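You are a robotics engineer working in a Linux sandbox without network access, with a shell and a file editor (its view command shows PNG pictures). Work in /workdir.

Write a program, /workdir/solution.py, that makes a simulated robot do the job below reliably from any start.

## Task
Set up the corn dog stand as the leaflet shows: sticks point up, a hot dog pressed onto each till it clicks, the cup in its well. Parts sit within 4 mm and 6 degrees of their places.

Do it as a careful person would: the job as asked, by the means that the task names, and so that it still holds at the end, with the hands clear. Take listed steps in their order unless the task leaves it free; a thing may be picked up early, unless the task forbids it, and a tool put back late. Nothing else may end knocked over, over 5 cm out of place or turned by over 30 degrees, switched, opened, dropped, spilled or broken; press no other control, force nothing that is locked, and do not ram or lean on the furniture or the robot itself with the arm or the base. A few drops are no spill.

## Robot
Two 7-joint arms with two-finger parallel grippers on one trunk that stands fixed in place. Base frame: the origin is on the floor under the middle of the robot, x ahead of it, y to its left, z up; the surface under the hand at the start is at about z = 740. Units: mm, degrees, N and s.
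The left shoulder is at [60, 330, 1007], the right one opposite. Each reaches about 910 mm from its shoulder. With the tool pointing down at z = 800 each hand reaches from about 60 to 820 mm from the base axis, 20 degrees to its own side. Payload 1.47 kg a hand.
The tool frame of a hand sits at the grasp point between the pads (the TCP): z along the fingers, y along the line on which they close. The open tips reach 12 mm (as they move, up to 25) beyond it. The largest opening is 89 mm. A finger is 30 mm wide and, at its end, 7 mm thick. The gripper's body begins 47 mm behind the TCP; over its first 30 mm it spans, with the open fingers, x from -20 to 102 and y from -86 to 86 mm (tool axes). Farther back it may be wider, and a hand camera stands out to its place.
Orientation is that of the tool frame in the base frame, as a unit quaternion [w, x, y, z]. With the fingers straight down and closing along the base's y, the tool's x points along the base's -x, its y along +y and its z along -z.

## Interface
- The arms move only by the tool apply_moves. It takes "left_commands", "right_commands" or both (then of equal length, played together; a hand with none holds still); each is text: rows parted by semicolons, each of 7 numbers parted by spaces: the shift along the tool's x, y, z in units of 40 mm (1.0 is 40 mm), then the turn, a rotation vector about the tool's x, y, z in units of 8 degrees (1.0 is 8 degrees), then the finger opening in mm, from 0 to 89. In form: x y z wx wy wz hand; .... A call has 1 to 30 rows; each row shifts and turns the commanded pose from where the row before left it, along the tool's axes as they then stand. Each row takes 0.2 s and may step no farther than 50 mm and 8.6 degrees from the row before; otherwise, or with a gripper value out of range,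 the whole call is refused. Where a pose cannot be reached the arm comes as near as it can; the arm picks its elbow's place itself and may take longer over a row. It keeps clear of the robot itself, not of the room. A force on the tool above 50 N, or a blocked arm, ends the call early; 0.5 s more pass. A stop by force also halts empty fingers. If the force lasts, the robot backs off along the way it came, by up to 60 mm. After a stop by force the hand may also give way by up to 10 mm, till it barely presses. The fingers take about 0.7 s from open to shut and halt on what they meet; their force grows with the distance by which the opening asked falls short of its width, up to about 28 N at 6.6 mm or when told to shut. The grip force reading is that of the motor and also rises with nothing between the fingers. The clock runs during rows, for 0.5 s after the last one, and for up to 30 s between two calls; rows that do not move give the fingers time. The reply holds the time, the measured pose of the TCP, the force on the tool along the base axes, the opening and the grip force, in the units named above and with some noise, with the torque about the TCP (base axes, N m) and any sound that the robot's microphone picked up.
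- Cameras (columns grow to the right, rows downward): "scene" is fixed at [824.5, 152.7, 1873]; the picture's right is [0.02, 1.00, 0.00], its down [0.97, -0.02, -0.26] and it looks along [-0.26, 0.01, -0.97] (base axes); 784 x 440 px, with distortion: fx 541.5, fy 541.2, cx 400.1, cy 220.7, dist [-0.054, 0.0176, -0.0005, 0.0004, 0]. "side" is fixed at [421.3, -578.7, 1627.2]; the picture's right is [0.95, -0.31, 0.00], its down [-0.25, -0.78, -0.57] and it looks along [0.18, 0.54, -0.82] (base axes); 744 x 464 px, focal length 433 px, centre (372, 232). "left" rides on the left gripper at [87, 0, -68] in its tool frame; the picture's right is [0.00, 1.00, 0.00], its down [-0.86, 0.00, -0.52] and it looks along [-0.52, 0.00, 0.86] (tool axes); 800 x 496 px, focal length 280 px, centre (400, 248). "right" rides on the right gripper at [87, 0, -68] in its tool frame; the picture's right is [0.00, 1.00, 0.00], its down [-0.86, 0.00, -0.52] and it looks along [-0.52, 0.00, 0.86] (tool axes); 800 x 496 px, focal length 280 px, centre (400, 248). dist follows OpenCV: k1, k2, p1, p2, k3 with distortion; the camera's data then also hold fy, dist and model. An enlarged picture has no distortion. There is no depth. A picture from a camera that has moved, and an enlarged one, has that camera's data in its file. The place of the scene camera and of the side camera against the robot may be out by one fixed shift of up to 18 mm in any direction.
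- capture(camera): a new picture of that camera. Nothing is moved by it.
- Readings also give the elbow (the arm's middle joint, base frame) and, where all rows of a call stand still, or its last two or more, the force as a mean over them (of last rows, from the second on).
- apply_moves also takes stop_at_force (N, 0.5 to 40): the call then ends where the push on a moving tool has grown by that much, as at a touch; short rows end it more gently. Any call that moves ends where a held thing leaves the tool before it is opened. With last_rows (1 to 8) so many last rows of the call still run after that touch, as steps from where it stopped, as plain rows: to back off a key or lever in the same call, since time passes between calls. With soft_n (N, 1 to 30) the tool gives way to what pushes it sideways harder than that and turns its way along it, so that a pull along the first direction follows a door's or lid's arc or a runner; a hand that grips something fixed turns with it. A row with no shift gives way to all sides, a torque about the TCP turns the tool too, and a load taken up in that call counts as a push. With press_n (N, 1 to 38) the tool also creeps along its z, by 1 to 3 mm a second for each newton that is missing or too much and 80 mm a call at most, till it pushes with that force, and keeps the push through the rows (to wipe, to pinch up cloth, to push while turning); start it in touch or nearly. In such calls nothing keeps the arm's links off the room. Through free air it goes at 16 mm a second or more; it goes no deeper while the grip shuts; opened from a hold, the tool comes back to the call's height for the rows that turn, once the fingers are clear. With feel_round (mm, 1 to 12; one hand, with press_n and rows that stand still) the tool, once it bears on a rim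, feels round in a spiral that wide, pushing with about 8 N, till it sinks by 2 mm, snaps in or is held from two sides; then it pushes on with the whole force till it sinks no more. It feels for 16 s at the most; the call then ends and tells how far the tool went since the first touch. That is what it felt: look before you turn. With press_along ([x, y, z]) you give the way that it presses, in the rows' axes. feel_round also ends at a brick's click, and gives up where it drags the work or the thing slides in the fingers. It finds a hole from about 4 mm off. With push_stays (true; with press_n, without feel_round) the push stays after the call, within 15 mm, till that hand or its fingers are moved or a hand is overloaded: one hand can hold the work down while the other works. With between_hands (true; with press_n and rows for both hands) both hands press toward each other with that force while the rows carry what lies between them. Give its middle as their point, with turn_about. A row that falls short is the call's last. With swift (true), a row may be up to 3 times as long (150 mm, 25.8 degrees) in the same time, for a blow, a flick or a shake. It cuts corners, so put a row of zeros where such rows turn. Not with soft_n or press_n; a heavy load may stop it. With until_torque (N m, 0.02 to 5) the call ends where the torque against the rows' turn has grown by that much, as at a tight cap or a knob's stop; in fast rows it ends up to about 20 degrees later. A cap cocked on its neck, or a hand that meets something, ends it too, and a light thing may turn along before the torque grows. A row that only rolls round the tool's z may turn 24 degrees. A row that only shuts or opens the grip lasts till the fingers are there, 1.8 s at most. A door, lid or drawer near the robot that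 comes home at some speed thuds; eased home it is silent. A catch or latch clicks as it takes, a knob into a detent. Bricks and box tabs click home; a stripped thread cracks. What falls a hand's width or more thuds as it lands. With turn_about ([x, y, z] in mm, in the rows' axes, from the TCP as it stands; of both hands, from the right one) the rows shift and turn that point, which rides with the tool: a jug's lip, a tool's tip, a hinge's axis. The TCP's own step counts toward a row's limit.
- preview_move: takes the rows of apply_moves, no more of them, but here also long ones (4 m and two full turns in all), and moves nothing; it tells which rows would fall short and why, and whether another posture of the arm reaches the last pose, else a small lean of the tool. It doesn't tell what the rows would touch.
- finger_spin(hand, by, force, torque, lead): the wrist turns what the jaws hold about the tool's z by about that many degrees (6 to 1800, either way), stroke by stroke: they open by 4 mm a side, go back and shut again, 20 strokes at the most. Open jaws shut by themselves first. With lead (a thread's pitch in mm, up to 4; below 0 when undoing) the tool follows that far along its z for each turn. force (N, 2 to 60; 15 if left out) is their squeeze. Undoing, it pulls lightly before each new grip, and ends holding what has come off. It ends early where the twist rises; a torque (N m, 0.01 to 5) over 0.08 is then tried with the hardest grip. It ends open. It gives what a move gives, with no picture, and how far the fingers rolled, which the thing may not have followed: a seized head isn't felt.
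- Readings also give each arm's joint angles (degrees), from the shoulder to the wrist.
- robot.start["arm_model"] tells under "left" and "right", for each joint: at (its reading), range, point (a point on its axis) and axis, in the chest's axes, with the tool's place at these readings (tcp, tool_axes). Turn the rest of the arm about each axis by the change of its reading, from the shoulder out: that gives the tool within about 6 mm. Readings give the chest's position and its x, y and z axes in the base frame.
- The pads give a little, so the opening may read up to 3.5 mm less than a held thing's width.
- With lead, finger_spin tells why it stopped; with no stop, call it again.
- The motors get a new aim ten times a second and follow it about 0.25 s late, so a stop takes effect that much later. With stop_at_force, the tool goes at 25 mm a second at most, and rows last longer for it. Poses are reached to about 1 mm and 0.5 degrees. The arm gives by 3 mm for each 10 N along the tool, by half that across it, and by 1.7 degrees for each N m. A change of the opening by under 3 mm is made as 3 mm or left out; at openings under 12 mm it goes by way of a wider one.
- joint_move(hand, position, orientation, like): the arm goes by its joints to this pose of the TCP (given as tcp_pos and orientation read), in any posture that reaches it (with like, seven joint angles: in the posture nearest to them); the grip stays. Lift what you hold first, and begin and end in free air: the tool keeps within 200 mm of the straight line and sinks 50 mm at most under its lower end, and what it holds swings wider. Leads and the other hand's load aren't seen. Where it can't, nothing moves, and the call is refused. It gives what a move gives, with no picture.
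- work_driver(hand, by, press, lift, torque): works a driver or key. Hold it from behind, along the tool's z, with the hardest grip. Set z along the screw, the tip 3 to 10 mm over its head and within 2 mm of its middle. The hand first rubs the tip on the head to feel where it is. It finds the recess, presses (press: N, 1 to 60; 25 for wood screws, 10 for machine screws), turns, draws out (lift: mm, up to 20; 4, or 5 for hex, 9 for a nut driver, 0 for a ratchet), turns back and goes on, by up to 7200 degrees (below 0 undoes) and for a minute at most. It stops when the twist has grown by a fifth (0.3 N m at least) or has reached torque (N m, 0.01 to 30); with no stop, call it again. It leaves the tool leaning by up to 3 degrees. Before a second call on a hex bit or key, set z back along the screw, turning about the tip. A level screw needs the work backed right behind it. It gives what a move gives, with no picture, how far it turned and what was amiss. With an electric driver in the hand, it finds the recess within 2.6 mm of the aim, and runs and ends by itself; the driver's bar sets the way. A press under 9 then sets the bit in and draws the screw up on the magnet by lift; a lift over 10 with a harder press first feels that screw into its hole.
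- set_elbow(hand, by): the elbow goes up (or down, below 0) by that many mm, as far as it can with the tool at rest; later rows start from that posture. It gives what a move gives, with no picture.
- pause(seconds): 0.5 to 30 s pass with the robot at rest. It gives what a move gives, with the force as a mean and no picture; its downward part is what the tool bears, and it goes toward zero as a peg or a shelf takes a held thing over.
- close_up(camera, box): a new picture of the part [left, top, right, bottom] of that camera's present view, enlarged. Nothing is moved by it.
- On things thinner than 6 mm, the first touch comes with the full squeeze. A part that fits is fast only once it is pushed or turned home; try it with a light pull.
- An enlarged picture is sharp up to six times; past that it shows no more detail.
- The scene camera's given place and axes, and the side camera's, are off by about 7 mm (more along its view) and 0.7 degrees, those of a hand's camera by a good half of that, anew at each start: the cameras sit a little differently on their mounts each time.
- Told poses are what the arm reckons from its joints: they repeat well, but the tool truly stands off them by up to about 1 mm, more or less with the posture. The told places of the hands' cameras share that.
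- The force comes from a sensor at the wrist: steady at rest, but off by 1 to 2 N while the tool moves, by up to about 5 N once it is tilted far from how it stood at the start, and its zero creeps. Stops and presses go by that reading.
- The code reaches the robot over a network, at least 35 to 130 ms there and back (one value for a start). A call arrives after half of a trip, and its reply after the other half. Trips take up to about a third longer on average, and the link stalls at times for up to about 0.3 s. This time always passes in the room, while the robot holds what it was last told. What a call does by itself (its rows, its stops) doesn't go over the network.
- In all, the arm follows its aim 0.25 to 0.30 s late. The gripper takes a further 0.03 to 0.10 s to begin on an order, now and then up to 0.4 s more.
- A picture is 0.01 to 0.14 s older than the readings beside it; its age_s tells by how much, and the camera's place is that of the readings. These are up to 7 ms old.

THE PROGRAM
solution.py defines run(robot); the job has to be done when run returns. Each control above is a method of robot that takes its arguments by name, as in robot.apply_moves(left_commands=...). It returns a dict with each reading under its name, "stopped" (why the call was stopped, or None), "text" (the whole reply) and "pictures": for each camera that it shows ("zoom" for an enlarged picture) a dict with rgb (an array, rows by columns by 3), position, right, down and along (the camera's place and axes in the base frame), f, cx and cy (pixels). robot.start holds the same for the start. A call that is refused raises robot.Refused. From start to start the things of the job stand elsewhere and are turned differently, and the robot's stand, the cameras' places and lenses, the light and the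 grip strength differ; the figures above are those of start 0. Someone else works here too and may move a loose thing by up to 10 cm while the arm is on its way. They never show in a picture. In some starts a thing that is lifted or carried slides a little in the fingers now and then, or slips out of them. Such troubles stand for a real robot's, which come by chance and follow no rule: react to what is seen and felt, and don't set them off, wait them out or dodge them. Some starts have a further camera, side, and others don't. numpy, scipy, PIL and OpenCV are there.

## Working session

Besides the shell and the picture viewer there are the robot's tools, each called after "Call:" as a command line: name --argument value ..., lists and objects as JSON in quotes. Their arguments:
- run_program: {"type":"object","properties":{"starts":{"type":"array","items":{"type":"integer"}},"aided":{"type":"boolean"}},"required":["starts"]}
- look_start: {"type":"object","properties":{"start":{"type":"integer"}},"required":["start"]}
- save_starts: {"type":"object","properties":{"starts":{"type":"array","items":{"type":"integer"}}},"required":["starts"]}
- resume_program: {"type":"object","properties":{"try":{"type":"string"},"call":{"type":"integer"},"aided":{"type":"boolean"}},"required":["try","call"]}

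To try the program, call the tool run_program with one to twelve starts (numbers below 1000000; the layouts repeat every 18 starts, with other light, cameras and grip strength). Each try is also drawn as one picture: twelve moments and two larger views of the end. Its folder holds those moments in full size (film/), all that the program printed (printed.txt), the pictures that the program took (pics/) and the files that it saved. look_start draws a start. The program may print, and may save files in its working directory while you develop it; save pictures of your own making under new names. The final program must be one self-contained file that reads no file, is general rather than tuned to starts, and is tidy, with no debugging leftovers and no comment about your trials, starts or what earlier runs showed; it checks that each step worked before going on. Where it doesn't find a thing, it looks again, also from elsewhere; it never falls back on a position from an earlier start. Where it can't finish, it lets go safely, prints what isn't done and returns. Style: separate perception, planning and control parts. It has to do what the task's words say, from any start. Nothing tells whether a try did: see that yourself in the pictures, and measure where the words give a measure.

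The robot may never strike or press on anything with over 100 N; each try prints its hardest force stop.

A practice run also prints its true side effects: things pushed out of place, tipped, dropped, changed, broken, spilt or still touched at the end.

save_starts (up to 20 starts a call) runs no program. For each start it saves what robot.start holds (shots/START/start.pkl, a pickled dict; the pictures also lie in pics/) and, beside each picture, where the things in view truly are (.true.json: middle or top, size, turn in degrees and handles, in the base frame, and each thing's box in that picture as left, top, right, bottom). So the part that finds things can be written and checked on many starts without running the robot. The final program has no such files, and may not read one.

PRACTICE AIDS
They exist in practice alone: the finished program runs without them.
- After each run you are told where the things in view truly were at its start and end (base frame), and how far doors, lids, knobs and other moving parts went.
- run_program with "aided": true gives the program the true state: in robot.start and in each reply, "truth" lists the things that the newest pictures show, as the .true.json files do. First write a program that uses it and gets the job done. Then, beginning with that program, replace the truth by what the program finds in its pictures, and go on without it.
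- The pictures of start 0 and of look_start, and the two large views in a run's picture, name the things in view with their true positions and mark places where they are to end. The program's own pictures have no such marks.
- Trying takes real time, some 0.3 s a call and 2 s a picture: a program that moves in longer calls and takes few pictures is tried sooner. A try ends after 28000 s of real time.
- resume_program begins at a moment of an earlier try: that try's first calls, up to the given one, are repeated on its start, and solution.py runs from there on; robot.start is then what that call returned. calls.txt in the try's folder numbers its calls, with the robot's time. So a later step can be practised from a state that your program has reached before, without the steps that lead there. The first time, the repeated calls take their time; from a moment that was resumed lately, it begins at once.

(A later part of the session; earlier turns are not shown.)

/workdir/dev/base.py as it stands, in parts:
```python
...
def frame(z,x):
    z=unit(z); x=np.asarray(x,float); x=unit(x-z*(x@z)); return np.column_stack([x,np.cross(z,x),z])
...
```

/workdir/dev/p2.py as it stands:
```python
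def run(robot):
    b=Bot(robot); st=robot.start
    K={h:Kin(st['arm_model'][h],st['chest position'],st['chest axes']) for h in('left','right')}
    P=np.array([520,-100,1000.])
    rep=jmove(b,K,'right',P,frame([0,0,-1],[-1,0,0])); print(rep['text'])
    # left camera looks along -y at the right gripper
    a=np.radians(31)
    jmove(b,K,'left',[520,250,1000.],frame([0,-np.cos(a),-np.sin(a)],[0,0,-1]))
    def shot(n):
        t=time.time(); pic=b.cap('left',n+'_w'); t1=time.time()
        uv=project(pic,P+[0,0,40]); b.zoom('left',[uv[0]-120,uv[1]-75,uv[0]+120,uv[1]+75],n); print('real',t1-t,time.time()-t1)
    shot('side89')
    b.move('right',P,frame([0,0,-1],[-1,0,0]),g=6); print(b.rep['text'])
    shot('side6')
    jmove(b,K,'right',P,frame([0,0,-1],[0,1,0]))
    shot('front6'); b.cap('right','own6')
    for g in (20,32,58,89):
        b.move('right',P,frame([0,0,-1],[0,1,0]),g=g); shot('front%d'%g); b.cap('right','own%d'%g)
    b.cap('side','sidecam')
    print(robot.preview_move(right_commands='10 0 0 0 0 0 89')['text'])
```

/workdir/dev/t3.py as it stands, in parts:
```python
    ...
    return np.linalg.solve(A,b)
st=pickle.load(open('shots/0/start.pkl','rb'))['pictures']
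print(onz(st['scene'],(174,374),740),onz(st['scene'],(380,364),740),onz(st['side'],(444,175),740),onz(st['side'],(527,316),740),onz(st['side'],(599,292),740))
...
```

View /tmp/m.png

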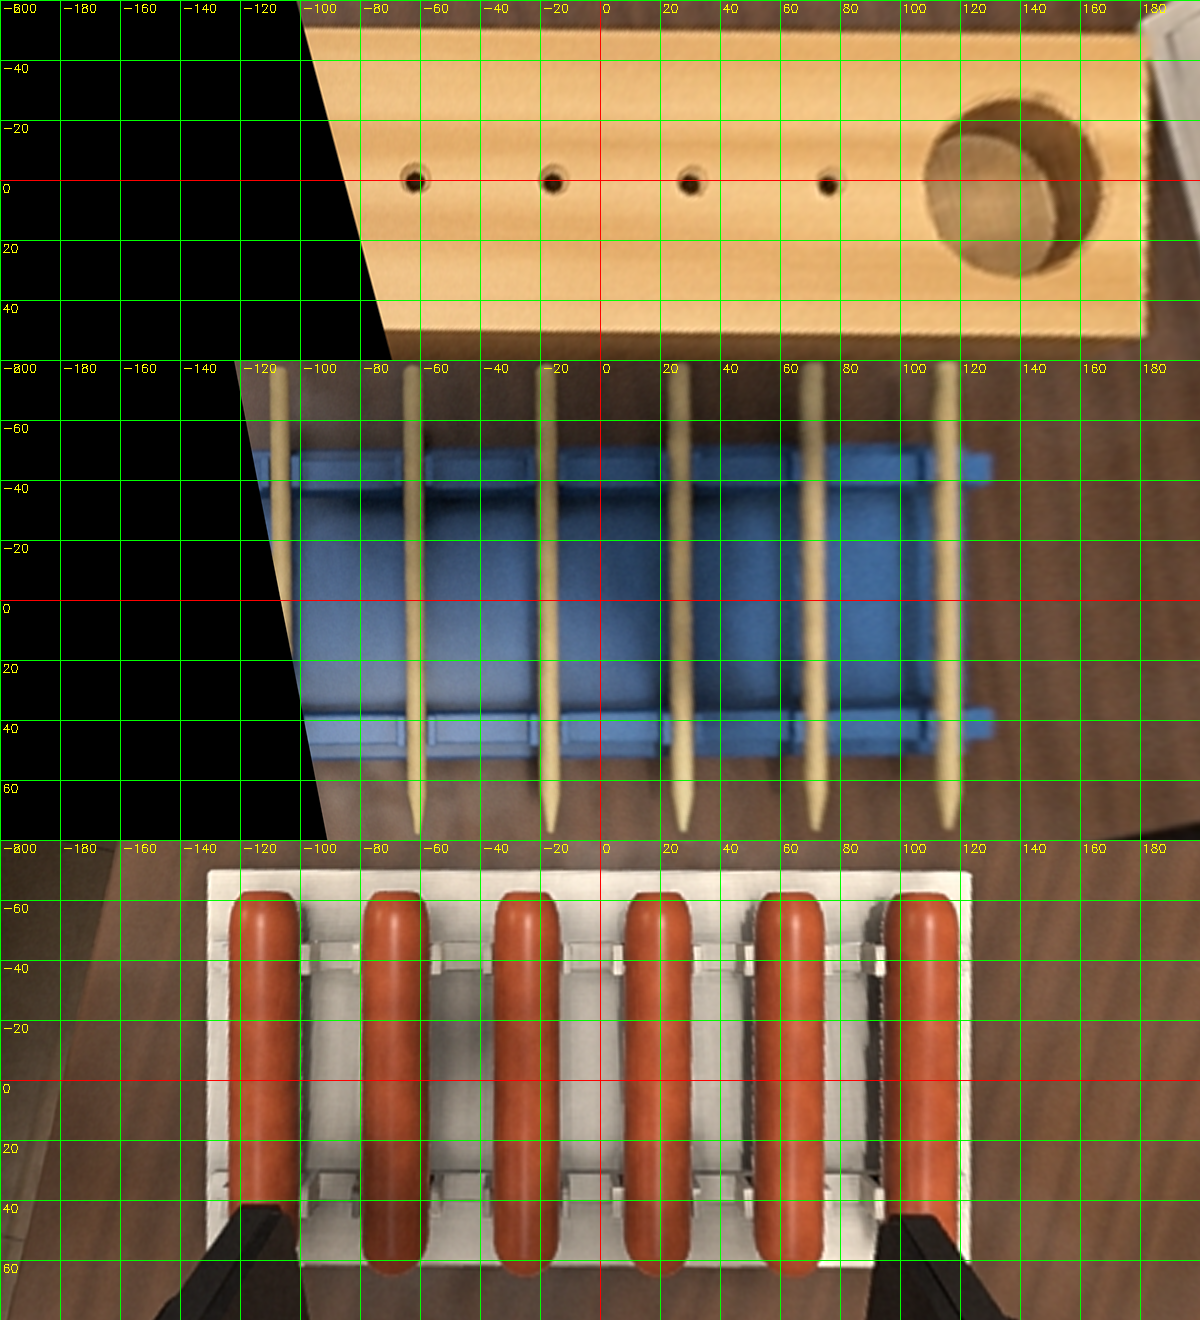

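```bash
cd /workdir; mkdir -p src; cat > src/a_head.py <<'E'
"""Set up the corn dog stand: six sticks into the block, a hot dog onto each, the cup into its well.

Units are mm, N and radians unless a name says otherwise; places are in the robot's base frame.
The file has five parts: geometry, perception, planning, control and the job itself.
"""
from dataclasses import dataclass, field, replace

import cv2
import numpy as np
from scipy import ndimage
from scipy.optimize import least_squares
from scipy.spatial.transform import Rotation

# ======================================================================================
# Geometry: the parts' dimensions and small helpers
# ======================================================================================

UP = np.array([0.0, 0.0, 1.0])
HANDS = ("left", "right")
NOMINAL_TABLE_Z = 740.0

BLOCK_SIZE = (360.0, 100.0, 36.0)
HOLE_OFFSETS = -155.0 + 46.0 * np.arange(6)   # along the block, from its middle toward the well
HOLE_DEPTH = 28.0
WELL_OFFSET, WELL_RADIUS, WELL_DEPTH = 137.0, 30.0, 24.0


@dataclass(frozen=True)
class Kind:
    """A kind of round part."""
    name: str
    radius: float
    length: float
    opening: float        # finger opening for taking it and for letting it go


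STICK = Kind("stick", 3.0, 150.0, 20.0)
HOT_DOG = Kind("hot dog", 10.7, 125.0, 30.0)
CUP = Kind("cup", 29.0, 130.0, 80.0)


@dataclass(frozen=True)
class Tray:
    """A plate with two notched rails across which six parts lie."""
    length: float
    width: float
    plate: float          # thickness of the plate
    rail_offset: float    # from the middle line to the middle of a rail
    rail_top: float       # height of the pegs on the rails
    part_height: float    # height of the axis of a part in its notches


STICK_REST = Tray(260.0, 110.0, 4.0, 42.0, 22.0, 21.0)
RIBBED_BOARD = Tray(270.0, 140.0, 4.0, 38.0, 21.0, 20.3)
TRAY_OF = {STICK: STICK_REST, HOT_DOG: RIBBED_BOARD}
RAIL_WIDTH = 10.0
LEAFLET_WIDTH, LEAFLET_DEPTH, LEAFLET_HEIGHT = 440.0, 160.0, 270.0


def unit(vector):
    vector = np.asarray(vector, float)
    return vector / np.linalg.norm(vector, axis=-1, keepdims=True)


def heading(angle):
    return np.array([np.cos(angle), np.sin(angle), 0.0])


def bearing(vector):
    return float(np.arctan2(vector[1], vector[0]))


def turn(rotation_vector):
    return Rotation.from_rotvec(rotation_vector).as_matrix()


def axes_from(z_axis, x_hint):
    """The rotation matrix with this z axis and its x axis nearest to the hint."""
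    z = unit(z_axis)
    x = unit(np.asarray(x_hint, float) - z * np.dot(x_hint, z))
    return np.column_stack([x, np.cross(z, x), z])


def angle_between(a, b):
    return float(np.arccos(np.clip(np.dot(unit(a), unit(b)), -1.0, 1.0)))


@dataclass(frozen=True, eq=False)
class Pose:
    """A frame: its origin and its axes as columns."""
    p: np.ndarray
    R: np.ndarray

    def to_base(self, points):
        return np.asarray(points, float) @ self.R.T + self.p

    def to_local(self, points):
        return (np.asarray(points, float) - self.p) @ self.R

    def shifted(self, shift):
        return Pose(self.p + shift, self.R)

    def __matmul__(self, other):
        return Pose(self.to_base(other.p), self.R @ other.R)

    def inverse(self):
        return Pose(-self.p @ self.R, self.R.T)


def flat_pose(x, y, z, yaw):
    return Pose(np.array([x, y, z], float), turn(UP * yaw))


@dataclass(frozen=True, eq=False)
class Part:
    """A round part: its foot (the end that goes down) and the axis from there to its head."""
    kind: Kind
    foot: np.ndarray
    axis: np.ndarray

    def at(self, distance):
        return self.foot + np.multiply.outer(distance, self.axis)

    @property
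    def middle(self):
        return self.at(self.kind.length / 2)

    @property
    def head(self):
        return self.at(self.kind.length)

    def moved(self, pose):
        return Part(self.kind, pose.to_base(self.foot), pose.R @ self.axis)


@dataclass
class Scene:
    """What is known of the table."""
    table_z: float = NOMINAL_TABLE_Z
    block: Pose = None                             # middle of the top face, x toward the well
    trays: dict = field(default_factory=dict)      # Tray -> Pose on the table, x along the rails
    leaflet: Pose = None                           # middle of its front foot, x toward its back
    cup: Part = None
    loose: list = field(default_factory=list)      # sticks and hot dogs that lie about
    sticks: dict = field(default_factory=dict)     # hole number -> the stick that stands in it
    hot_dogs: dict = field(default_factory=dict)   # hole number -> the hot dog on that stick

    def hole(self, number):
        return self.block.to_base([HOLE_OFFSETS[number], 0.0, 0.0])

    def well(self):
        return self.block.to_base([WELL_OFFSET, 0.0, 0.0])

    def parts(self):
        cups = [self.cup] if self.cup else []
        return [*self.loose, *self.sticks.values(), *self.hot_dogs.values(), *cups]

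E
cat > src/c_plan.py <<'E'

# ======================================================================================
# Planning: arm model, clearance, grasps and paths
# ======================================================================================

JOINT_MARGIN = np.radians(7.0)
TRANSIT_CLEARANCE = 14.0


class ArmModel:
    """Forward and inverse kinematics of one arm, for many postures at once."""

    def __init__(self, model, chest):
        self.reference = np.radians(model["at"])
        self.low, self.high = np.radians(np.array(model["range"], float)).T
        self.points = chest.to_base(model["point"])
        self.axes = unit(np.array(model["axis"], float) @ chest.R.T)
        tool_axes = Rotation.from_matrix(np.array(model["tool_axes"], float).T).as_matrix()
        self.tool = chest @ Pose(np.array(model["tcp"], float), tool_axes)
        self.skew = np.cross(np.eye(3), self.axes[:, None, :])
        self._tabulate_postures()

    def _tabulate_postures(self):
        low = np.maximum(self.low, np.radians([-110, -40, -110, 35, -170, -90, -170]))
        high = np.minimum(self.high, np.radians([110, 95, 110, 165, 170, 150, 170]))
        postures = np.random.default_rng(0).uniform(low, high, (60000, 7))
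        tcp, axes, joints, _ = self.forward(postures)
        useful = (tcp[:, 0] > 200) & (tcp[:, 2] > 650) & (axes[:, 2, 2] < 0.2) & (joints[:, 3, 2] > 1030)
        self.table = postures[useful]
        self.table_keys = self._keys(tcp[useful], axes[useful])

    @staticmethod
    def _keys(tcp, axes):
        wrist = tcp - 240.0 * axes[:, :, 2]
        return np.hstack([wrist / 250.0, axes[:, :, 2], 0.6 * axes[:, :, 0]])

    def forward(self, postures):
        """TCP, tool axes, and a point and the direction of each joint's axis."""
        change = np.atleast_2d(postures) - self.reference
        count = len(change)
        axes, shift = np.tile(np.eye(3), (count, 1, 1)), np.zeros((count, 3))
        points, directions = np.empty((count, 7, 3)), np.empty((count, 7, 3))
        for j, skew in enumerate(self.skew):
            points[:, j] = axes @ self.points[j] + shift
            directions[:, j] = axes @ self.axes[j]
            angle = change[:, j, None, None]
            axes = axes @ (np.eye(3) + np.sin(angle) * skew + (1 - np.cos(angle)) * (skew @ skew))
            shift = points[:, j] - axes @ self.points[j]
        return axes @ self.tool.p + shift, axes @ self.tool.R, points, directions

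    def pose(self, posture):
        tcp, axes, _, _ = self.forward(posture)
        return Pose(tcp[0], axes[0])

    def solve(self, tcp, axes, seeds, rounds=25, margin=JOINT_MARGIN):
        """Postures near the seeds that reach the poses, and which of them truly do."""
        low, high = self.low + margin, self.high - margin
        postures = np.clip(np.atleast_2d(seeds), low, high)
        for remaining in range(rounds, -1, -1):
            at, now, points, directions = self.forward(postures)
            twist = Rotation.from_matrix(axes @ now.transpose(0, 2, 1)).as_rotvec()
            error = np.hstack([(tcp - at) / 250.0, twist])
            size = (error ** 2).sum(1)
            if remaining == 0 or size.max() < 1e-8:
                return postures, size < 1e-5
            jacobian = np.concatenate([np.cross(directions, at[:, None] - points) / 250.0, directions], 2)
            step = self._damped_step(jacobian, error, size)
            stuck = ((postures <= low) & (step < 0)) | ((postures >= high) & (step > 0))
            if stuck.any():
                step = self._damped_step(jacobian * ~stuck[:, :, None], error, size)
            step *= 0.5 / np.maximum(np.abs(step).max(1, keepdims=True), 0.5)
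            postures = np.clip(postures + step, low, high)

    @staticmethod
    def _damped_step(jacobian, error, size):
        normal = jacobian.transpose(0, 2, 1) @ jacobian + (1e-4 + 0.05 * size)[:, None, None] * np.eye(6)
        return (jacobian @ np.linalg.solve(normal, error[:, :, None]))[:, :, 0]

    def seeds(self, pose, count):
        distance = ((self.table_keys - self._keys(pose.p[None], pose.R[None])) ** 2).sum(1)
        return self.table[np.argpartition(distance, count)[:count]]

    def strain(self, postures):
        """How awkward postures are: near a joint's end, stretched, wrist straight or elbow low."""
        degrees = np.degrees(postures)
        room = np.degrees(np.minimum(postures - self.low, self.high - postures))
        elbow_z = self.forward(postures)[2][:, 3, 2]
        return ((np.clip(22 - room, 0, None) ** 2).sum(1) / 250
                + np.clip(52 - degrees[:, 3], 0, None) ** 2 / 150
                + np.clip(25 - np.abs(degrees[:, 5]), 0, None) ** 2 / 300
                + np.clip(1200 - elbow_z, 0, None) ** 2 / 15000
                + np.clip(-degrees[:, 1] - 20, 0, None) ** 2 / 1000)

    def link_balls(self, postures):
        """Balls that cover the arm from the shoulder to the wrist: centres and radii."""
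        _, axes, points, directions = self.forward(postures)
        shoulder, elbow, wrist = points[:, 1], points[:, 3], points[:, 5]
        forearm = directions[:, 4] * np.sign(((elbow - wrist) * directions[:, 4]).sum(1))[:, None]
        centres = [shoulder - 200 * UP, shoulder - 100 * UP, shoulder, (shoulder + points[:, 2]) / 2,
                   points[:, 2], elbow]
        centres += [wrist + distance * forearm for distance in (300, 230, 160, 90, 0)]
        centres.append(points[:, 6] - 85 * axes[:, :, 2])
        return np.stack(centres, 1), np.array([70, 70, 90, 80, 75, 85, 62, 58, 58, 72, 72, 56], float)


def finger_reach(opening):
    """How far the fingertips stand beyond the TCP; the fingers swing on links."""
    return np.sqrt(50.0 ** 2 - ((opening - 21.0) / 2) ** 2) - 25.0


def hand_balls(opening):
    """Balls that cover the gripper, in the tool frame; those of the bulky parts are generous."""
    tip, half = finger_reach(opening), opening / 2
    balls = []
    for side in (-1, 1):
        balls += [(x, side * (half + 3.5), tip - back, 3.5)
                  for x in (-11.5, -4, 4, 11.5) for back in (3.5, 10, 18, 27, 36)]
        balls += [(x, side * (half + 9.5), tip - back, 4.0) for x in (-4.5, 4.5) for back in (12, 20, 28, 36)]
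        knuckle = np.array([half + 10, tip - 49])
        corner = np.array([half + 45 - 0.11 * opening, tip - 67 - 0.17 * opening])
        balls += [(x, side * y, z, 8.5) for x in (-6, 6) for y, z in np.linspace(knuckle, corner, 5)]
    balls += [(x, y, -62, 21) for x in (-5, 11) for y in (-36, -18, 0, 18, 36)]
    balls += [(0, y, -90, 34) for y in (-27, 0, 27)]
    balls += [(0, y, z, 42) for y in (-16, 16) for z in (-120, -150)]
    balls += [(0, 0, z, 48) for z in (-185, -220)]
    balls += [(-45, y, z, 19) for y in (-6, 6) for z in (-88, -112)]
    balls += [(91, 0, -81, 27), (68, 0, -101, 13), (50, 0, -112, 13)]
    balls = np.array(balls, float)
    return balls[:, :3], balls[:, 3]


def part_balls(part):
    kind = part.kind
    inset = kind.radius * (0.3 if kind is CUP else 1.0)
    count = int(kind.length / max(kind.radius, 8.0)) + 1
    return part.at(np.linspace(inset, kind.length - inset, count)), np.full(count, kind.radius)


class Obstacles:
    """The table and what stands on it, as solids with a distance to any point."""

    def __init__(self, scene, without=()):
        self.table_z = scene.table_z
        self.parts = [part for part in scene.parts() if not any(part is other for other in without)]
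        self.boxes = []
        if scene.block:
            self._add_box(scene.block, (0, 0, -BLOCK_SIZE[2] / 2), BLOCK_SIZE)
        for tray, pose in scene.trays.items():
            self._add_box(pose, (0, 0, tray.plate / 2), (tray.length, tray.width, tray.plate))
            for side in (-1, 1):
                self._add_box(pose, (0, side * tray.rail_offset, tray.rail_top / 2),
                              (tray.length, RAIL_WIDTH, tray.rail_top))
        if scene.leaflet:
            slope = np.array([LEAFLET_DEPTH, 0.0, LEAFLET_HEIGHT])
            face = scene.leaflet @ Pose(slope / 2, axes_from(slope, [1, 0, 0]))
            self._add_box(face, (90, 0, 0), (200, LEAFLET_WIDTH + 20, np.linalg.norm(slope) + 20))

    def _add_box(self, pose, centre, size):
        self.boxes.append((Pose(pose.to_base(centre), pose.R), np.array(size) / 2))

    def clearance(self, centres, radii):
        """For each set of balls (the last two axes of centres), its least gap to anything."""
        flat = centres.reshape(-1, 3)
        sizes = np.broadcast_to(radii, centres.shape[:-1]).ravel()
        gap = flat[:, 2] - self.table_z
        low = np.flatnonzero(gap - sizes < 340.0)
        points, nearest = flat[low], gap[low]
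        for pose, half in self.boxes:
            nearest = np.minimum(nearest, self._outside(np.abs(pose.to_local(points)) - half))
        for part in self.parts:
            offset = points - part.middle
            along = offset @ part.axis
            across = np.sqrt(np.maximum((offset ** 2).sum(1) - along ** 2, 0.0))
            beyond = np.column_stack([across - part.kind.radius, np.abs(along) - part.kind.length / 2])
            nearest = np.minimum(nearest, self._outside(beyond))
        gap[low] = nearest
        return (gap - sizes).reshape(centres.shape[:-1]).min(-1)

    @staticmethod
    def _outside(beyond):
        return np.sqrt((np.maximum(beyond, 0.0) ** 2).sum(1)) + np.minimum(beyond.max(1), 0.0)

    def hand_clearance(self, poses, opening, load=None):
        """The least gap of the gripper, and of the part that it holds, at each pose."""
        centres, radii = loaded_hand_balls(opening, load)
        return self.clearance(np.stack([pose.to_base(centres) for pose in poses]), radii)


def loaded_hand_balls(opening, load):
    balls = [hand_balls(opening)] + ([part_balls(load)] if load else [])
    return np.vstack([b[0] for b in balls]), np.concatenate([b[1] for b in balls])

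E
cat > dev/truth.py <<'E'
def scene_from_truth(things, leaf=None):
    sc=Scene()
    groups={'pointed stick':[], 'hot dog':[]}
    for t in things:
        c=np.array(t['centre'],float)
        if t['name']=='skewer block': sc.block=flat_pose(c[0],c[1],776,np.radians(t['yaw']))
        elif t['name']=='dipping cup': sc.cup=Part(CUP,c-UP*65,UP)
        elif t['name'] in groups and not any(np.allclose(c,o) for o in groups[t['name']]): groups[t['name']].append(c)
    for n,kind in (('pointed stick',STICK),('hot dog',HOT_DOG)):
        P=np.array(sorted(groups[n],key=lambda c:c[0])); d=unit(P[-1]-P[0]); m=P.mean(0)
        sc.trays[TRAY_OF[kind]]=flat_pose(m[0],m[1],740,bearing(d)); u=np.cross(d,UP)
        for c in P:
            c[2]=740+TRAY_OF[kind].part_height
            sc.loose.append(Part(kind,c-u*kind.length/2,u))
    if leaf is not None:
        a,b=np.array(leaf,float); m=(a+b)/2; d=b-a; n=np.array([d[1],-d[0]]); n*=np.sign(n[0]); sc.leaflet=flat_pose(m[0],m[1],740,bearing(n))
    return sc
LEAF={0:[(851,121),(855,-314)],1:[(884,196),(910,-232)],2:[(769,-201),(730,217)],3:[(757,129),(781,-294)],4:[(882,202),(881,-211)],5:[(750,235),(783,-173)],6:[(875,231),(888,-190)],7:[(870,213),(859,-216)],8:[(694,399),(778,-17)],9:[(863,39),(884,-382)],10:[(729,-135),(763,286)],11:[(742,230),(795,-175)],12:[(762,-197),(744,231)],13:[(781,-114),(751,308)],14:[(894,121),(894,-307)],15:[(926,-170),(908,253)],16:[(801,-141),(755,284)],17:[(794,138),(798,-289)]}
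def shot_truth(s):
    import json,glob
    th=[]
    for f in glob.glob(f'/workdir/shots/{s}/pics/*.true.json'): th+=json.load(open(f))['things']
    return th
E
cat > dev/reach.py <<'E'
import pickle,time,sys
for f in ('src/a_head.py','src/c_plan.py','dev/truth.py'): exec(open(f).read())
np.set_printoptions(precision=1,suppress=True,linewidth=170)
st=pickle.load(open('shots/0/start.pkl','rb'))
chest=Pose(np.array(st['chest position']),np.array(st['chest axes']).T)
t=time.time(); A={h:ArmModel(st['arm_model'][h],chest) for h in HANDS}; print(time.time()-t,len(A['left'].table))
def grasp(part,n,a,d,z0):
    z=np.cos(a)*n-np.sin(a)*part.axis; R=axes_from(z,-part.axis); return Pose(part.at(d)-z0*z,R)
def best(h,poses):
    m=A[h]; S=np.vstack([m.seeds(p,10) for p in poses]); P=np.repeat([p.p for p in poses],10,0); R=np.repeat([p.R for p in poses],10,0)
    q,ok=m.solve(P,R,S); c=np.where(ok,m.strain(q),99).reshape(-1,10); return c.min(1)
AS=(15,25,35,45)
for s in range(18):
    sc=scene_from_truth(shot_truth(s),LEAF[s]); print('== layout',s)
    for kind,h in ((STICK,'left'),(HOT_DOG,'right')):
        parts=[p for p in sc.loose if p.kind is kind]
        for i in (0,5):
            part=parts[i]; out=[]
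            for a in AS:
                rs=(0,8,16,24,32,40)
                c=best(h,[grasp(part,-np.cos(np.radians(r))*UP+np.sin(np.radians(r))*np.cross(UP,part.axis),np.radians(a),85,14) for r in rs])
                good=[r for r,x in zip(rs,c) if x<2]; out.append(good[0] if good else None)
            print('  pick',kind.name,i,part.middle[:2],'roll needed',out,end=' |')
        print()
        for k in (0,5):
            out=[]
            for a in (25,45):
                tgt=Part(kind,sc.hole(k)+UP*(-28 if kind is STICK else 55),UP); yaw=bearing(sc.block.R[:,0])
                ps=np.arange(0,360,15); c=best(h,[grasp(tgt,heading(yaw+np.radians(p)),np.radians(a),85,14) for p in ps])
                out.append(''.join('#' if x<1 else '+' if x<2.5 else '.' for x in c))
            print('     hole',k,out,end='')
        print()
E
time python3 dev/reach.py
```

```text
0.3141908645629883 17745
== layout 0
  pick stick 0 [577. 349.] roll needed [0, 0, 0, 0] |  pick stick 5 [788. 310.] roll needed [8, 8, 8, 8] |
     hole 0 ['##########...+##########', '########################']     hole 5 ['######............######', '######............######']
  pick hot dog 0 [ 466. -344.] roll needed [0, 0, 0, 0] |  pick hot dog 5 [ 675. -296.] roll needed [0, 0, 0, 0] |
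     hole 0 ['###########+..........##', '############.........###']     hole 5 ['########+..............#', '########+..............#']
== layout 1
  pick stick 0 [593. 342.] roll needed [0, 0, 0, 0] |  pick stick 5 [808. 334.] roll needed [8, 16, 16, 24] |
     hole 0 ['###########...........##', '############.........###']     hole 5 ['########...............#', '########...............#']
  pick hot dog 0 [ 573. -246.] roll needed [0, 0, 0, 0] |  pick hot dog 5 [ 788. -241.] roll needed [8, 8, 8, 16] |
     hole 0 ['....########............', '....+######+............']     hole 5 ['..##########............', '..##########............']
== layout 2
  pick stick 0 [415. 245.] roll needed [0, 0, 0, 0] |  pick stick 5 [630. 244.] roll needed [0, 0, 0, 0] |
     hole 0 ['#####.......+###########', '#######....#############']     hole 5 ['###+............########', '####............########']
  pick hot dog 0 [ 368. -350.] roll needed [0, 0, 0, 0] |  pick hot dog 5 [ 583. -355.] roll needed [0, 0, 0, 0] |
     hole 0 ['########################', '########################']     hole 5 ['#########..........#####', '##########........######']
== layout 3
  pick stick 0 [423. 311.] roll needed [0, 0, 0, 0] |  pick stick 5 [622. 230.] roll needed [0, 0, 0, 0] |
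     hole 0 ['###############........#', '################.....+##']     hole 5 ['############+.........##', '##############.......###']
  pick hot dog 0 [ 428. -387.] roll needed [0, 0, 0, 0] |  pick hot dog 5 [ 635. -328.] roll needed [0, 0, 0, 0] |
     hole 0 ['.....#############......', '....+#############......']     hole 5 ['######################+#', '########################']
== layout 4
  pick stick 0 [581. 371.] roll needed [0, 0, 0, 0] |  pick stick 5 [795. 396.] roll needed [8, 16, 16, 24] |
     hole 0 ['#######+.....+##########', '########################']     hole 5 ['####+.............######', '#####............+######']
  pick hot dog 0 [ 487. -195.] roll needed [0, 0, 0, 0] |  pick hot dog 5 [ 702. -178.] roll needed [0, 0, 0, 0] |
     hole 0 ['##########..........+###', '###########.........####']     hole 5 ['######+................#', '######.................#']
== layout 5
  pick stick 0 [456. 338.] roll needed [0, 0, 0, 0] |  pick stick 5 [668. 372.] roll needed [0, 0, 0, 0] |
     hole 0 ['......###########.......', '.....+###########.......']     hole 5 ['.+##################+...', '########################']
  pick hot dog 0 [ 418. -212.] roll needed [0, 0, 0, 0] |  pick hot dog 5 [ 617. -295.] roll needed [0, 0, 0, 0] |
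     hole 0 ['..........##########....', '..........+#########....']     hole 5 ['.........##############.', '........################']
== layout 6
  pick stick 0 [545. 266.] roll needed [0, 0, 0, 0] |  pick stick 5 [758. 232.] roll needed [0, 0, 8, 8] |
     hole 0 ['#############+.....#####', '########################']     hole 5 ['#########............###', '##########..........####']
  pick hot dog 0 [ 449. -406.] roll needed [0, 0, 0, 0] |  pick hot dog 5 [ 663. -397.] roll needed [0, 0, 0, 0] |
     hole 0 ['..##############........', '..##############+.......']     hole 5 ['################+......#', '##################+.+###']
== layout 7
  pick stick 0 [590. 352.] roll needed [0, 0, 0, 0] |  pick stick 5 [798. 297.] roll needed [8, 8, 8, 8] |
     hole 0 ['########.....###########', '########################']     hole 5 ['#####............+######', '#####............#######']
  pick hot dog 0 [ 549. -392.] roll needed [0, 0, 0, 0] |  pick hot dog 5 [ 755. -333.] roll needed [8, 8, 16, 32] |
     hole 0 ['###########+........####', '############.......#####']     hole 5 ['########..............##', '########..............##']
== layout 8
  pick stick 0 [366. 457.] roll needed [0, 0, 0, 0] |  pick stick 5 [550. 346.] roll needed [0, 0, 0, 0] |
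     hole 0 ['###############.....+###', '########################']     hole 5 ['############.........###', '#############......+####']
  pick hot dog 0 [ 484. -295.] roll needed [0, 0, 0, 0] |  pick hot dog 5 [ 689. -227.] roll needed [0, 0, 0, 0] |
     hole 0 ['.....##########.........', '.....##########.........']     hole 5 ['.################.......', '##################......']
== layout 9
  pick stick 0 [510. 199.] roll needed [0, 0, 0, 0] |  pick stick 5 [709. 280.] roll needed [0, 0, 16, 24] |
     hole 0 ['#+...........###########', '##..........############']     hole 5 ['#+.............#########', '##.............#########']
  pick hot dog 0 [ 474. -402.] roll needed [0, 0, 0, 0] |  pick hot dog 5 [ 684. -355.] roll needed [0, 0, 0, 0] |
     hole 0 ['#########+....##########', '########################']     hole 5 ['######.............#####', '######............+#####']
== layout 10
  pick stick 0 [417. 421.] roll needed [0, 0, 0, 0] |  pick stick 5 [631. 437.] roll needed [0, 0, 0, 0] |
     hole 0 ['+#####################+.', '+####################+++']     hole 5 ['#######+........########', '#########......#########']
  pick hot dog 0 [ 391. -258.] roll needed [0, 0, 0, 0] |  pick hot dog 5 [ 604. -231.] roll needed [0, 0, 0, 0] |
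     hole 0 ['#############.........##', '##############.......###']     hole 5 ['##########............##', '##########............##']
== layout 11
  pick stick 0 [459. 279.] roll needed [0, 0, 0, 0] |  pick stick 5 [673. 303.] roll needed [0, 0, 0, 0] |
     hole 0 ['..........############..', '..........#############.']     hole 5 ['#.........##############', '##.......###############']
  pick hot dog 0 [ 570. -348.] roll needed [0, 0, 0, 0] |  pick hot dog 5 [ 785. -355.] roll needed [8, 8, 16, 16] |
     hole 0 ['########################', '########################']     hole 5 ['#####+.........#########', '######........##########']
== layout 12
  pick stick 0 [370. 393.] roll needed [0, 0, 0, 0] |  pick stick 5 [583. 362.] roll needed [0, 0, 0, 0] |
     hole 0 ['#+.......+##############', '###.....################']     hole 5 ['###+.......#############', '#####....###############']
  pick hot dog 0 [ 379. -222.] roll needed [0, 0, 0, 0] |  pick hot dog 5 [ 571. -319.] roll needed [0, 0, 0, 0] |
     hole 0 ['########################', '########################']     hole 5 ['######...........+######', '######...........#######']
== layout 13
  pick stick 0 [447. 317.] roll needed [0, 0, 0, 0] |  pick stick 5 [662. 315.] roll needed [0, 0, 0, 0] |
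     hole 0 ['##############........##', '################.....###']     hole 5 ['###########+..........##', '############+........###']
  pick hot dog 0 [ 382. -278.] roll needed [0, 0, 0, 0] |  pick hot dog 5 [ 597. -287.] roll needed [0, 0, 0, 0] |
     hole 0 ['.....###########........', '.....###########........']     hole 5 ['.#################......', '###################+...+']
== layout 14
  pick stick 0 [637. 171.] roll needed [0, 0, 0, 0] |  pick stick 5 [852. 185.] roll needed [32, None, None, None] |
     hole 0 ['###########+..........##', '############+........###']     hole 5 ['########...............#', '########+.............+#']
  pick hot dog 0 [ 501. -409.] roll needed [0, 0, 0, 0] |  pick hot dog 5 [ 715. -428.] roll needed [0, 0, 0, 0] |
     hole 0 ['...############.........', '..#############.........']     hole 5 ['###############.........', '################.......#']
== layout 15
  pick stick 0 [550. 336.] roll needed [0, 0, 0, 0] |  pick stick 5 [764. 316.] roll needed [0, 0, 0, 8] |
     hole 0 ['...........+###########.', '...........############.']     hole 5 ['#...........############', '#+.........+############']
  pick hot dog 0 [ 587. -412.] roll needed [0, 0, 0, 0] |  pick hot dog 5 [ 772. -303.] roll needed [16, 24, None, None] |
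     hole 0 ['######.......###########', '#######.....############']     hole 5 ['####.............#######', '####.............#######']
== layout 16
  pick stick 0 [466. 363.] roll needed [0, 0, 0, 0] |  pick stick 5 [671. 427.] roll needed [0, 0, 0, 0] |
     hole 0 ['..........+###########..', '..........############+.']     hole 5 ['#.........##############', '##.......###############']
  pick hot dog 0 [ 426. -186.] roll needed [0, 0, 0, 0] |  pick hot dog 5 [ 639. -212.] roll needed [0, 0, 0, 0] |
     hole 0 ['###..........###########', '####.........###########']     hole 5 ['##+.............########', '##+.............########']
== layout 17
  pick stick 0 [434. 214.] roll needed [0, 0, 0, 0] |  pick stick 5 [649. 216.] roll needed [0, 0, 0, 0] |
     hole 0 ['#############.......####', '###############+..######']     hole 5 ['#########+...........+##', '##########...........###']
  pick hot dog 0 [ 437. -395.] roll needed [0, 0, 0, 0] |  pick hot dog 5 [ 652. -395.] roll needed [0, 0, 0, 0] |
     hole 0 ['..###############+......', '.#################......']     hole 5 ['########################', '########################']
real	0m13.381s
user	0m12.785s
sys	0m0.266s
```

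```bash
cd /workdir; cat > src/d_plan2.py <<'E'

@dataclass
class Stroke:
    """A run of straight tool moves, and the posture in which to begin it."""
    cost: float
    poses: list
    posture: np.ndarray
    load: Part = None       # the part in the tool frame


def grasp_pose(part, approach, lean, distance, depth):
    """The tool across the part, leaning so that its fingers and its camera face the part's foot.

    The part's axis crosses the tool's at that distance from the foot and that depth beyond the TCP.
    """
    z_axis = np.cos(lean) * approach - np.sin(lean) * part.axis
    axes = axes_from(z_axis, -np.cos(lean) * part.axis - np.sin(lean) * approach)
    return Pose(part.at(distance) - depth * z_axis, axes)


def pose_for(load, goal, direction):
    """The tool pose that brings the held part to the goal, with the fingers facing that way."""
    in_tool = axes_from(load.axis, np.cross([0.0, 1.0, 0.0], load.axis) * -1.0)
    axes = axes_from(goal.axis, direction) @ in_tool.T
    return Pose(goal.foot - axes @ load.foot, axes)


def between(start, end, count):
    return [start.shifted(share * (end.p - start.p)) for share in np.linspace(0, 1, count)]


def shortfall(value, wanted):
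    return np.clip(1.0 - np.asarray(value) / wanted, 0.0, None)


class Planner:
    """Chooses grasps, ways of setting a part in, and paths between them."""

    HOVER = 60.0            # from where a grasp is approached
    LIFT = 60.0
    BACK_OFF = 55.0

    def __init__(self, scene, models, posture_of):
        self.scene, self.models, self.posture_of = scene, models, posture_of

    # ---- postures -----------------------------------------------------------------

    def _body_clearance(self, hand, postures, obstacles, opening=40.0, load=None):
        """The least gap of the arm to the room, and of arm and hand to the rest of the robot."""
        model, other = self.models[hand], HANDS[hand == "left"]
        links, link_radii = model.link_balls(postures)
        gap = obstacles.clearance(links[:, 3:], link_radii[3:])
        centres, radii = loaded_hand_balls(opening, load)
        bulky = (radii > 15) | (np.arange(len(radii)) % 6 == 0)
        centres, radii = centres[bulky], radii[bulky]
        tcp, axes, _, _ = model.forward(postures)
        gripper = tcp[:, None] + centres @ axes.transpose(0, 2, 1)
        their_links, their_radii = self.models[other].link_balls(self.posture_of(other))
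        their_hand = self.models[other].pose(self.posture_of(other)).to_base([[0, 0, -30], [30, 0, -110]])
        theirs = np.vstack([their_links[0], their_hand])
        their_radii = np.append(their_radii, [90.0, 90.0])

        def gaps(a, a_radii, b, b_radii):
            distance = np.linalg.norm(a[:, :, None] - b[:, None], axis=3)
            return (distance - a_radii[:, None] - b_radii).min((1, 2))

        moving, moving_radii = np.hstack([links[:, 3:], gripper]), np.append(link_radii[3:], radii)
        return np.minimum.reduce([gap, gaps(moving, moving_radii, theirs[None], their_radii),
                                  gaps(gripper, radii, links[:, :8], link_radii[:8]),
                                  gaps(links[:, 8:], link_radii[8:], links[:, :3], link_radii[:3])])

    def best_stroke(self, hand, options, obstacles, near=None, limit=24):
        """Of (cost, poses, load) options, the cheapest that the arm can follow; None if none."""
        options = sorted(options, key=lambda option: option[0])
        model = self.models[hand]
        near = self.posture_of(hand) if near is None else near
        best = None
        for first in range(0, len(options), limit):
            batch = options[first:first + limit]
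            if best and best.cost <= batch[0][0] + 0.5:
                break
            seeds = np.stack([np.vstack([near, model.seeds(poses[0], 13)]) for _, poses, _ in batch])
            count = seeds.shape[1]
            postures = seeds.reshape(-1, 7)
            worst, path = np.zeros(len(postures)), []
            for step in range(len(batch[0][1])):
                tcp = np.repeat([poses[step].p for _, poses, _ in batch], count, 0)
                axes = np.repeat([poses[step].R for _, poses, _ in batch], count, 0)
                postures, reached = model.solve(tcp, axes, postures, 10 if path else 25)
                reached &= self._body_clearance(hand, postures, obstacles) > 5.0
                if path:
                    reached &= np.abs(postures - path[-1]).max(1) < np.radians(45)
                worst = np.maximum(worst, np.where(reached, model.strain(postures), np.inf))
                path.append(postures)
            costs = (np.repeat([cost for cost, _, _ in batch], count) + worst
                     + 0.04 * ((path[0] - near) ** 2).sum(1))
            index = int(np.argmin(costs))
            if costs[index] < (best.cost if best else np.inf):
                _, poses, load = batch[index // count]
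                best = Stroke(costs[index], poses, path[0][index], load)
        return best

    def best_pose(self, hand, options, opening, load=None):
        """Of (cost, pose) options in free air, the cheapest that is clear and in reach."""
        obstacles = Obstacles(self.scene)
        gaps = obstacles.hand_clearance([pose for _, pose in options], opening, load)
        clear = [(cost, [pose], load) for (cost, pose), gap in zip(options, gaps) if gap > 25.0]
        return self.best_stroke(hand, clear, obstacles)

    # ---- taking a part ------------------------------------------------------------

    def take_options(self, part, lean, distances):
        """Ways to take a lying part at this lean: (cost, [hover, grasp, lifted], load)."""
        obstacles, kind = Obstacles(self.scene, without=[part]), part.kind
        down = unit(part.axis * part.axis[2] - UP)
        side = np.cross(part.axis, down)
        tip = finger_reach(kind.opening)
        overlaps = np.array([13.5, 12.0, 10.5, 9.0, 7.5, 6.0, 4.5, 3.0, 1.8])
        corner = 15.0 * np.sin(lean) - 3.5 * (np.sin(lean) + np.cos(lean) - 1)
        depths = tip - (overlaps - corner) / np.cos(lean)
        options = []
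        for roll in np.radians([0, -8, 8, -16, 16, -24, 24, -32, 32, -40, 40]):
            approach = np.cos(roll) * down + np.sin(roll) * side
            for preference, distance in enumerate(distances):
                poses = [grasp_pose(part, approach, lean, distance, depth) for depth in depths]
                gaps = obstacles.hand_clearance(poses, kind.opening)
                fitting = np.flatnonzero((gaps >= np.minimum(2.4, 0.35 * overlaps)) & (depths < tip + 1))
                if not len(fitting):
                    continue
                grasp, overlap = poses[fitting[0]], overlaps[fitting[0]]
                hover, lifted = grasp.shifted(-self.HOVER * approach), grasp.shifted(self.LIFT * UP)
                way_in = obstacles.hand_clearance(between(grasp, hover, 6), kind.opening)
                way_out = obstacles.hand_clearance(between(grasp, lifted, 6), 2 * kind.radius)
                if min(way_in.min(), way_out.min()) < min(way_in[0], 2.0) - 0.1:
                    continue
                room = min(way_in[3:].min(), way_out[3:].min())
                cost = (0.15 * preference + 3.0 * roll ** 2 + 5.0 * shortfall(overlap, 13.0) ** 2
                        + 3.0 * shortfall(room, 16.0))
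                options.append((float(cost), [hover, grasp, lifted], part.moved(grasp.inverse())))
        return options

    def cup_options(self, cup, lean):
        """Ways to take the standing cup near its rim."""
        obstacles, options = Obstacles(self.scene, without=[cup]), []
        for yaw in np.radians(np.arange(0, 360, 15)):
            grasp = grasp_pose(cup, heading(yaw), lean, CUP.length - 20.0, 2.0)
            hover, lifted = grasp.shifted(self.HOVER * UP), grasp.shifted(self.LIFT * UP)
            room = obstacles.hand_clearance(between(grasp, hover, 3), 89.0).min()
            if room > 4.0:
                cost = 3.0 * float(shortfall(room, 25.0))
                options.append((cost, [hover, grasp, lifted], cup.moved(grasp.inverse())))
        return options

    # ---- setting a part in --------------------------------------------------------

    def seat_options(self, load, goal, travel, without=()):
        """Ways to lower the held part by travel onto its goal: (cost, [above, seated, away], load)."""
        kind, obstacles = load.kind, Obstacles(self.scene, without=without)
        options = []
        for yaw in bearing(self.scene.block.R[:, 0]) + np.radians(np.arange(0, 360, 10)):
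            seated = pose_for(load, goal, heading(yaw))
            above = seated.shifted(travel * UP)
            out = UP if kind is CUP else unit(0.35 * UP - heading(yaw))
            away = seated.shifted(self.BACK_OFF * out)
            room = min(obstacles.hand_clearance(between(seated, above, 4), 2 * kind.radius).min(),
                       obstacles.hand_clearance(between(seated, away, 4), kind.opening).min())
            if room > 1.5:
                cost = 5.0 * shortfall(room, 7.0) ** 2 + 1.5 * shortfall(room, 22.0)
                options.append((float(cost), [above, seated, away], load))
        return options

    # ---- paths --------------------------------------------------------------------

    def path(self, hand, goal, opening, load=None):
        """Postures through which the arm gets to the goal posture in the clear; None if none."""
        model, start = self.models[hand], self.posture_of(hand)
        obstacles = Obstacles(self.scene)
        nodes = [start, goal, *self._detours(model, start), *self._detours(model, goal)]
        nodes += self._detours(model, (start + goal) / 2)
        nodes = np.array(nodes)
        room = np.minimum(self._gaps(hand, nodes, obstacles, opening, load), TRANSIT_CLEARANCE + 4)
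        usable = [i for i in range(len(nodes)) if i < 2 or room[i] > TRANSIT_CLEARANCE]
        lengths = np.linalg.norm(nodes[:, None] - nodes, axis=2) + 0.4
        routes = [[0, 1]] + [[0, i, 1] for i in usable[2:]]
        routes += [[0, i, j, 1] for i in usable[2:] for j in usable[2:] if i != j]
        routes.sort(key=lambda route: sum(lengths[i, j] for i, j in zip(route, route[1:])))
        verdicts = {}
        for route in routes:
            legs = list(zip(route, route[1:]))
            if not all(verdicts.get(leg, True) for leg in legs):
                continue
            for i, j in legs:
                if (i, j) not in verdicts:
                    verdicts[i, j] = self._leg_is_clear(hand, nodes[i], nodes[j], room[i], room[j],
                                                        obstacles, opening, load)
                if not verdicts[i, j]:
                    break
            else:
                return [step for i, j in legs for step in self._short_legs(model, nodes[i], nodes[j])]
        return None

    @staticmethod
    def _detours(model, posture):
        """Postures that hold the tool higher, or drawn back, from where this one holds it."""
        pose = model.pose(posture)
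        back, home = -pose.R[:, 2], unit((model.points[0] - pose.p) * [1, 1, 0])
        shifts = np.array([60 * UP, 130 * UP, 210 * UP, 300 * UP, 80 * back, 80 * back + 110 * UP,
                           120 * home + 120 * UP, 200 * home + 240 * UP])
        found, reached = model.solve(pose.p + shifts, pose.R, np.tile(posture, (len(shifts), 1)))
        return list(found[reached])

    def _gaps(self, hand, postures, obstacles, opening, load):
        tcp, axes, _, _ = self.models[hand].forward(postures)
        poses = [Pose(p, R) for p, R in zip(tcp, axes)]
        return np.minimum(obstacles.hand_clearance(poses, opening, load),
                          self._body_clearance(hand, postures, obstacles, opening, load))

    def _leg_is_clear(self, hand, start, end, start_room, end_room, obstacles, opening, load):
        count = int(np.abs(end - start).sum() / np.radians(2.5)) + 4
        postures = np.linspace(start, end, count)
        tcp = self.models[hand].forward(postures)[0]
        from_start = np.linalg.norm(tcp - tcp[0], axis=1)
        from_end = np.linalg.norm(tcp - tcp[-1], axis=1)
        wanted = np.minimum.reduce([TRANSIT_CLEARANCE + 0.1 * np.minimum(from_start, from_end).clip(0, 150),
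                                    start_room - 2 + 0.1 * from_start, end_room - 2 + 0.1 * from_end])
        return all((self._gaps(hand, postures[part], obstacles, opening, load) >= wanted[part]).all()
                   for part in (slice(None, None, 6), slice(None)))

    def _short_legs(self, model, start, end):
        """Split a leg until the tool keeps near the straight line, as a joint move asks."""
        tcp = model.forward(np.linspace(start, end, 21))[0]
        bulge = np.linalg.norm(tcp - np.linspace(tcp[0], tcp[-1], 21), axis=1).max()
        sag = min(tcp[0, 2], tcp[-1, 2]) - tcp[:, 2].min()
        if bulge < 140.0 and sag < 30.0:
            return [end]
        middle = (start + end) / 2
        return self._short_legs(model, start, middle) + self._short_legs(model, middle, end)

E
cat > dev/plantest.py <<'E'
import pickle,time,sys
for f in ('src/a_head.py','src/c_plan.py','src/d_plan2.py','dev/truth.py'): exec(open(f).read())
np.set_printoptions(precision=0,suppress=True,linewidth=170)
st=pickle.load(open('shots/0/start.pkl','rb'))
chest=Pose(np.array(st['chest position']),np.array(st['chest axes']).T)
A={h:ArmModel(st['arm_model'][h],chest) for h in HANDS}
PARK={'left':np.radians([-42.4,-14.7,-3.1,115,-0.8,79.5,134.9]),'right':np.radians([-42.4,-14.7,-3.1,115,-0.8,79.5,134.9])*[1,1,1,1,1,1,1]}
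for h in HANDS: print(A[h].pose(PARK[h]).p)
def plan(pl,h,part,goal,travel,without):
    kind=part.kind; best=None
    dist={STICK:(95,85,75),HOT_DOG:(72,62,80)}.get(kind)
    for pref,lean in enumerate((40,32,47,24,16,9) if kind is not CUP else (70,80,60,50,90)):
        base=0.25*pref
        if best and best[0]<base+1.0: break
        opts=pl.take_options(part,np.radians(lean),dist) if kind is not CUP else pl.cup_options(part,np.radians(lean))
        take=pl.best_stroke(h,opts,Obstacles(pl.scene))
        if not take: continue
        seat=pl.best_stroke(h,pl.seat_options(take.load,goal,travel,[part,*without]),Obstacles(pl.scene,[part]),near=take.posture)
        if seat and (not best or base+take.cost+seat.cost<best[0]): best=(base+take.cost+seat.cost,take,seat,lean)
    return best
for s in map(int,sys.argv[1:]):
    sc=scene_from_truth(shot_truth(s),LEAF[s]); print('== layout',s); Q=dict(PARK); pl=Planner(sc,A,lambda h:Q[h]); t0=time.time()
    for kind,h in ((STICK,'left'),(HOT_DOG,'right'),(CUP,'right')):
        parts=[p for p in sc.parts() if p.kind is kind]
        sh=A[h].points[0]
        order=sorted(range(6),key=lambda k:-np.linalg.norm(sc.hole(k)-sh))
        for i,part in enumerate(parts):
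            k=order[i]
            goal=Part(kind,sc.hole(k)+UP*(-28 if kind is STICK else 55),UP) if kind is not CUP else Part(CUP,sc.well()-24*UP,UP)
            b=plan(pl,h,part,goal,{STICK:48,HOT_DOG:85,CUP:45}[kind],[sc.sticks[k]] if kind is HOT_DOG else [])
            if b:
                c,take,seat,lean=b
                p1=pl.path(h,take.posture,kind.opening); Q[h]=A[h].solve(take.poses[2].p,take.poses[2].R,take.posture)[0][0]
            if kind is CUP: sc.cup=None
            else: sc.loose.remove(part)
            if b:
                p2=pl.path(h,seat.posture,2*kind.radius,take.load); Q[h]=A[h].solve(seat.poses[2].p,seat.poses[2].R,seat.posture)[0][0]
                g=take.poses[1]
                if c>3 or not p1 or not p2 or len(sys.argv)<3: print(' ',kind.name,i,'hole',k,'cost %.1f take %.1f seat %.1f lean %d roll %.0f'%(c,take.cost,seat.cost,lean,np.degrees(np.arcsin(g.R[2,1]))),'yaw %.0f'%((np.degrees(bearing(seat.poses[1].R[:,2])-bearing(sc.block.R[:,0])))%360),p1 and len(p1),p2 and len(p2),np.degrees(take.posture),np.degrees(seat.posture))
            else: print(' ',kind.name,i,'hole',k,'NO PLAN')
            if kind is STICK: sc.sticks[k]=goal
            elif kind is HOT_DOG: sc.hot_dogs[k]=goal
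            else: sc.cup=goal
        print('  park',pl.path(h,PARK[h],40) is not None); Q[h]=PARK[h]
    print('  time',time.time()-t0)
E
OMP_NUM_THREADS=1 python3 dev/plantest.py 0
```

```text
[ 341.  621. 1072.]
[ 341. -621. 1072.]
== layout 0
  stick 0 hole 5 cost 0.4 take 0.2 seat 0.2 lean 40 roll -0 yaw 300 1 2 [ -1.  24.  18. 115. -56.  62. 131.] [-13.  37.  31.  97.  48.  37.  78.]
  stick 1 hole 4 cost 1.6 take 0.3 seat 1.3 lean 40 roll -0 yaw 360 2 2 [ 26.  30. -13. 106. -42.  56. 121.] [  7.  27.  31. 123.  55. -30. 132.]
  stick 2 hole 3 cost 2.1 take 0.4 seat 1.7 lean 40 roll -0 yaw 360 2 2 [ 32.  38. -22.  96. -32.  56. 114.] [ -45.   30.   70.  128. -121.   27.  -74.]
  stick 3 hole 2 cost 2.3 take 0.9 seat 1.4 lean 40 roll -0 yaw 360 2 3 [ 11.  44.   6.  81. -48.  68. 119.] [-16.  21.  58. 143.  51. -40. 138.]
  stick 4 hole 1 cost 2.5 take 0.7 seat 1.6 lean 32 roll 8 yaw 360 3 3 [ 12.  44.  -0.  81. -40.  55. 117.] [   8.   -4.   19.  145. -153.   21.  -18.]
  stick 5 hole 0 cost 3.1 take 1.4 seat 1.5 lean 32 roll 16 yaw 310 2 2 [ 12.  46.  -1.  79. -44.  49. 123.] [  4.  -7.   5. 152.  97.  46.  43.]
  park True
  hot dog 0 hole 5 cost 1.7 take 0.9 seat 0.8 lean 40 roll -0 yaw 30 1 2 [ -79.   33.   62.  123.    6.   61. -123.] [   0.   34.   43.   92.  -80.   32. -105.]
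  hot dog 1 hole 4 NO PLAN
  hot dog 2 hole 3 NO PLAN
  hot dog 3 hole 2 NO PLAN
  hot dog 4 hole 1 cost 2.5 take 0.4 seat 2.1 lean 40 roll -0 yaw 360 2 2 [ -41.   50.   40.   84.    8.   70. -115.] [ 25.  27.  45.  96. -73.  75. -71.]
  hot dog 5 hole 0 cost 2.9 take 0.7 seat 2.2 lean 40 roll -0 yaw 360 2 2 [  -8.   52.   -7.   67.   41.   84. -128.] [ 72.  19.  -8.  99. -54.  64. -74.]
  park True
  cup 0 hole 5 NO PLAN
  park True
  time 19.59701418876648
```

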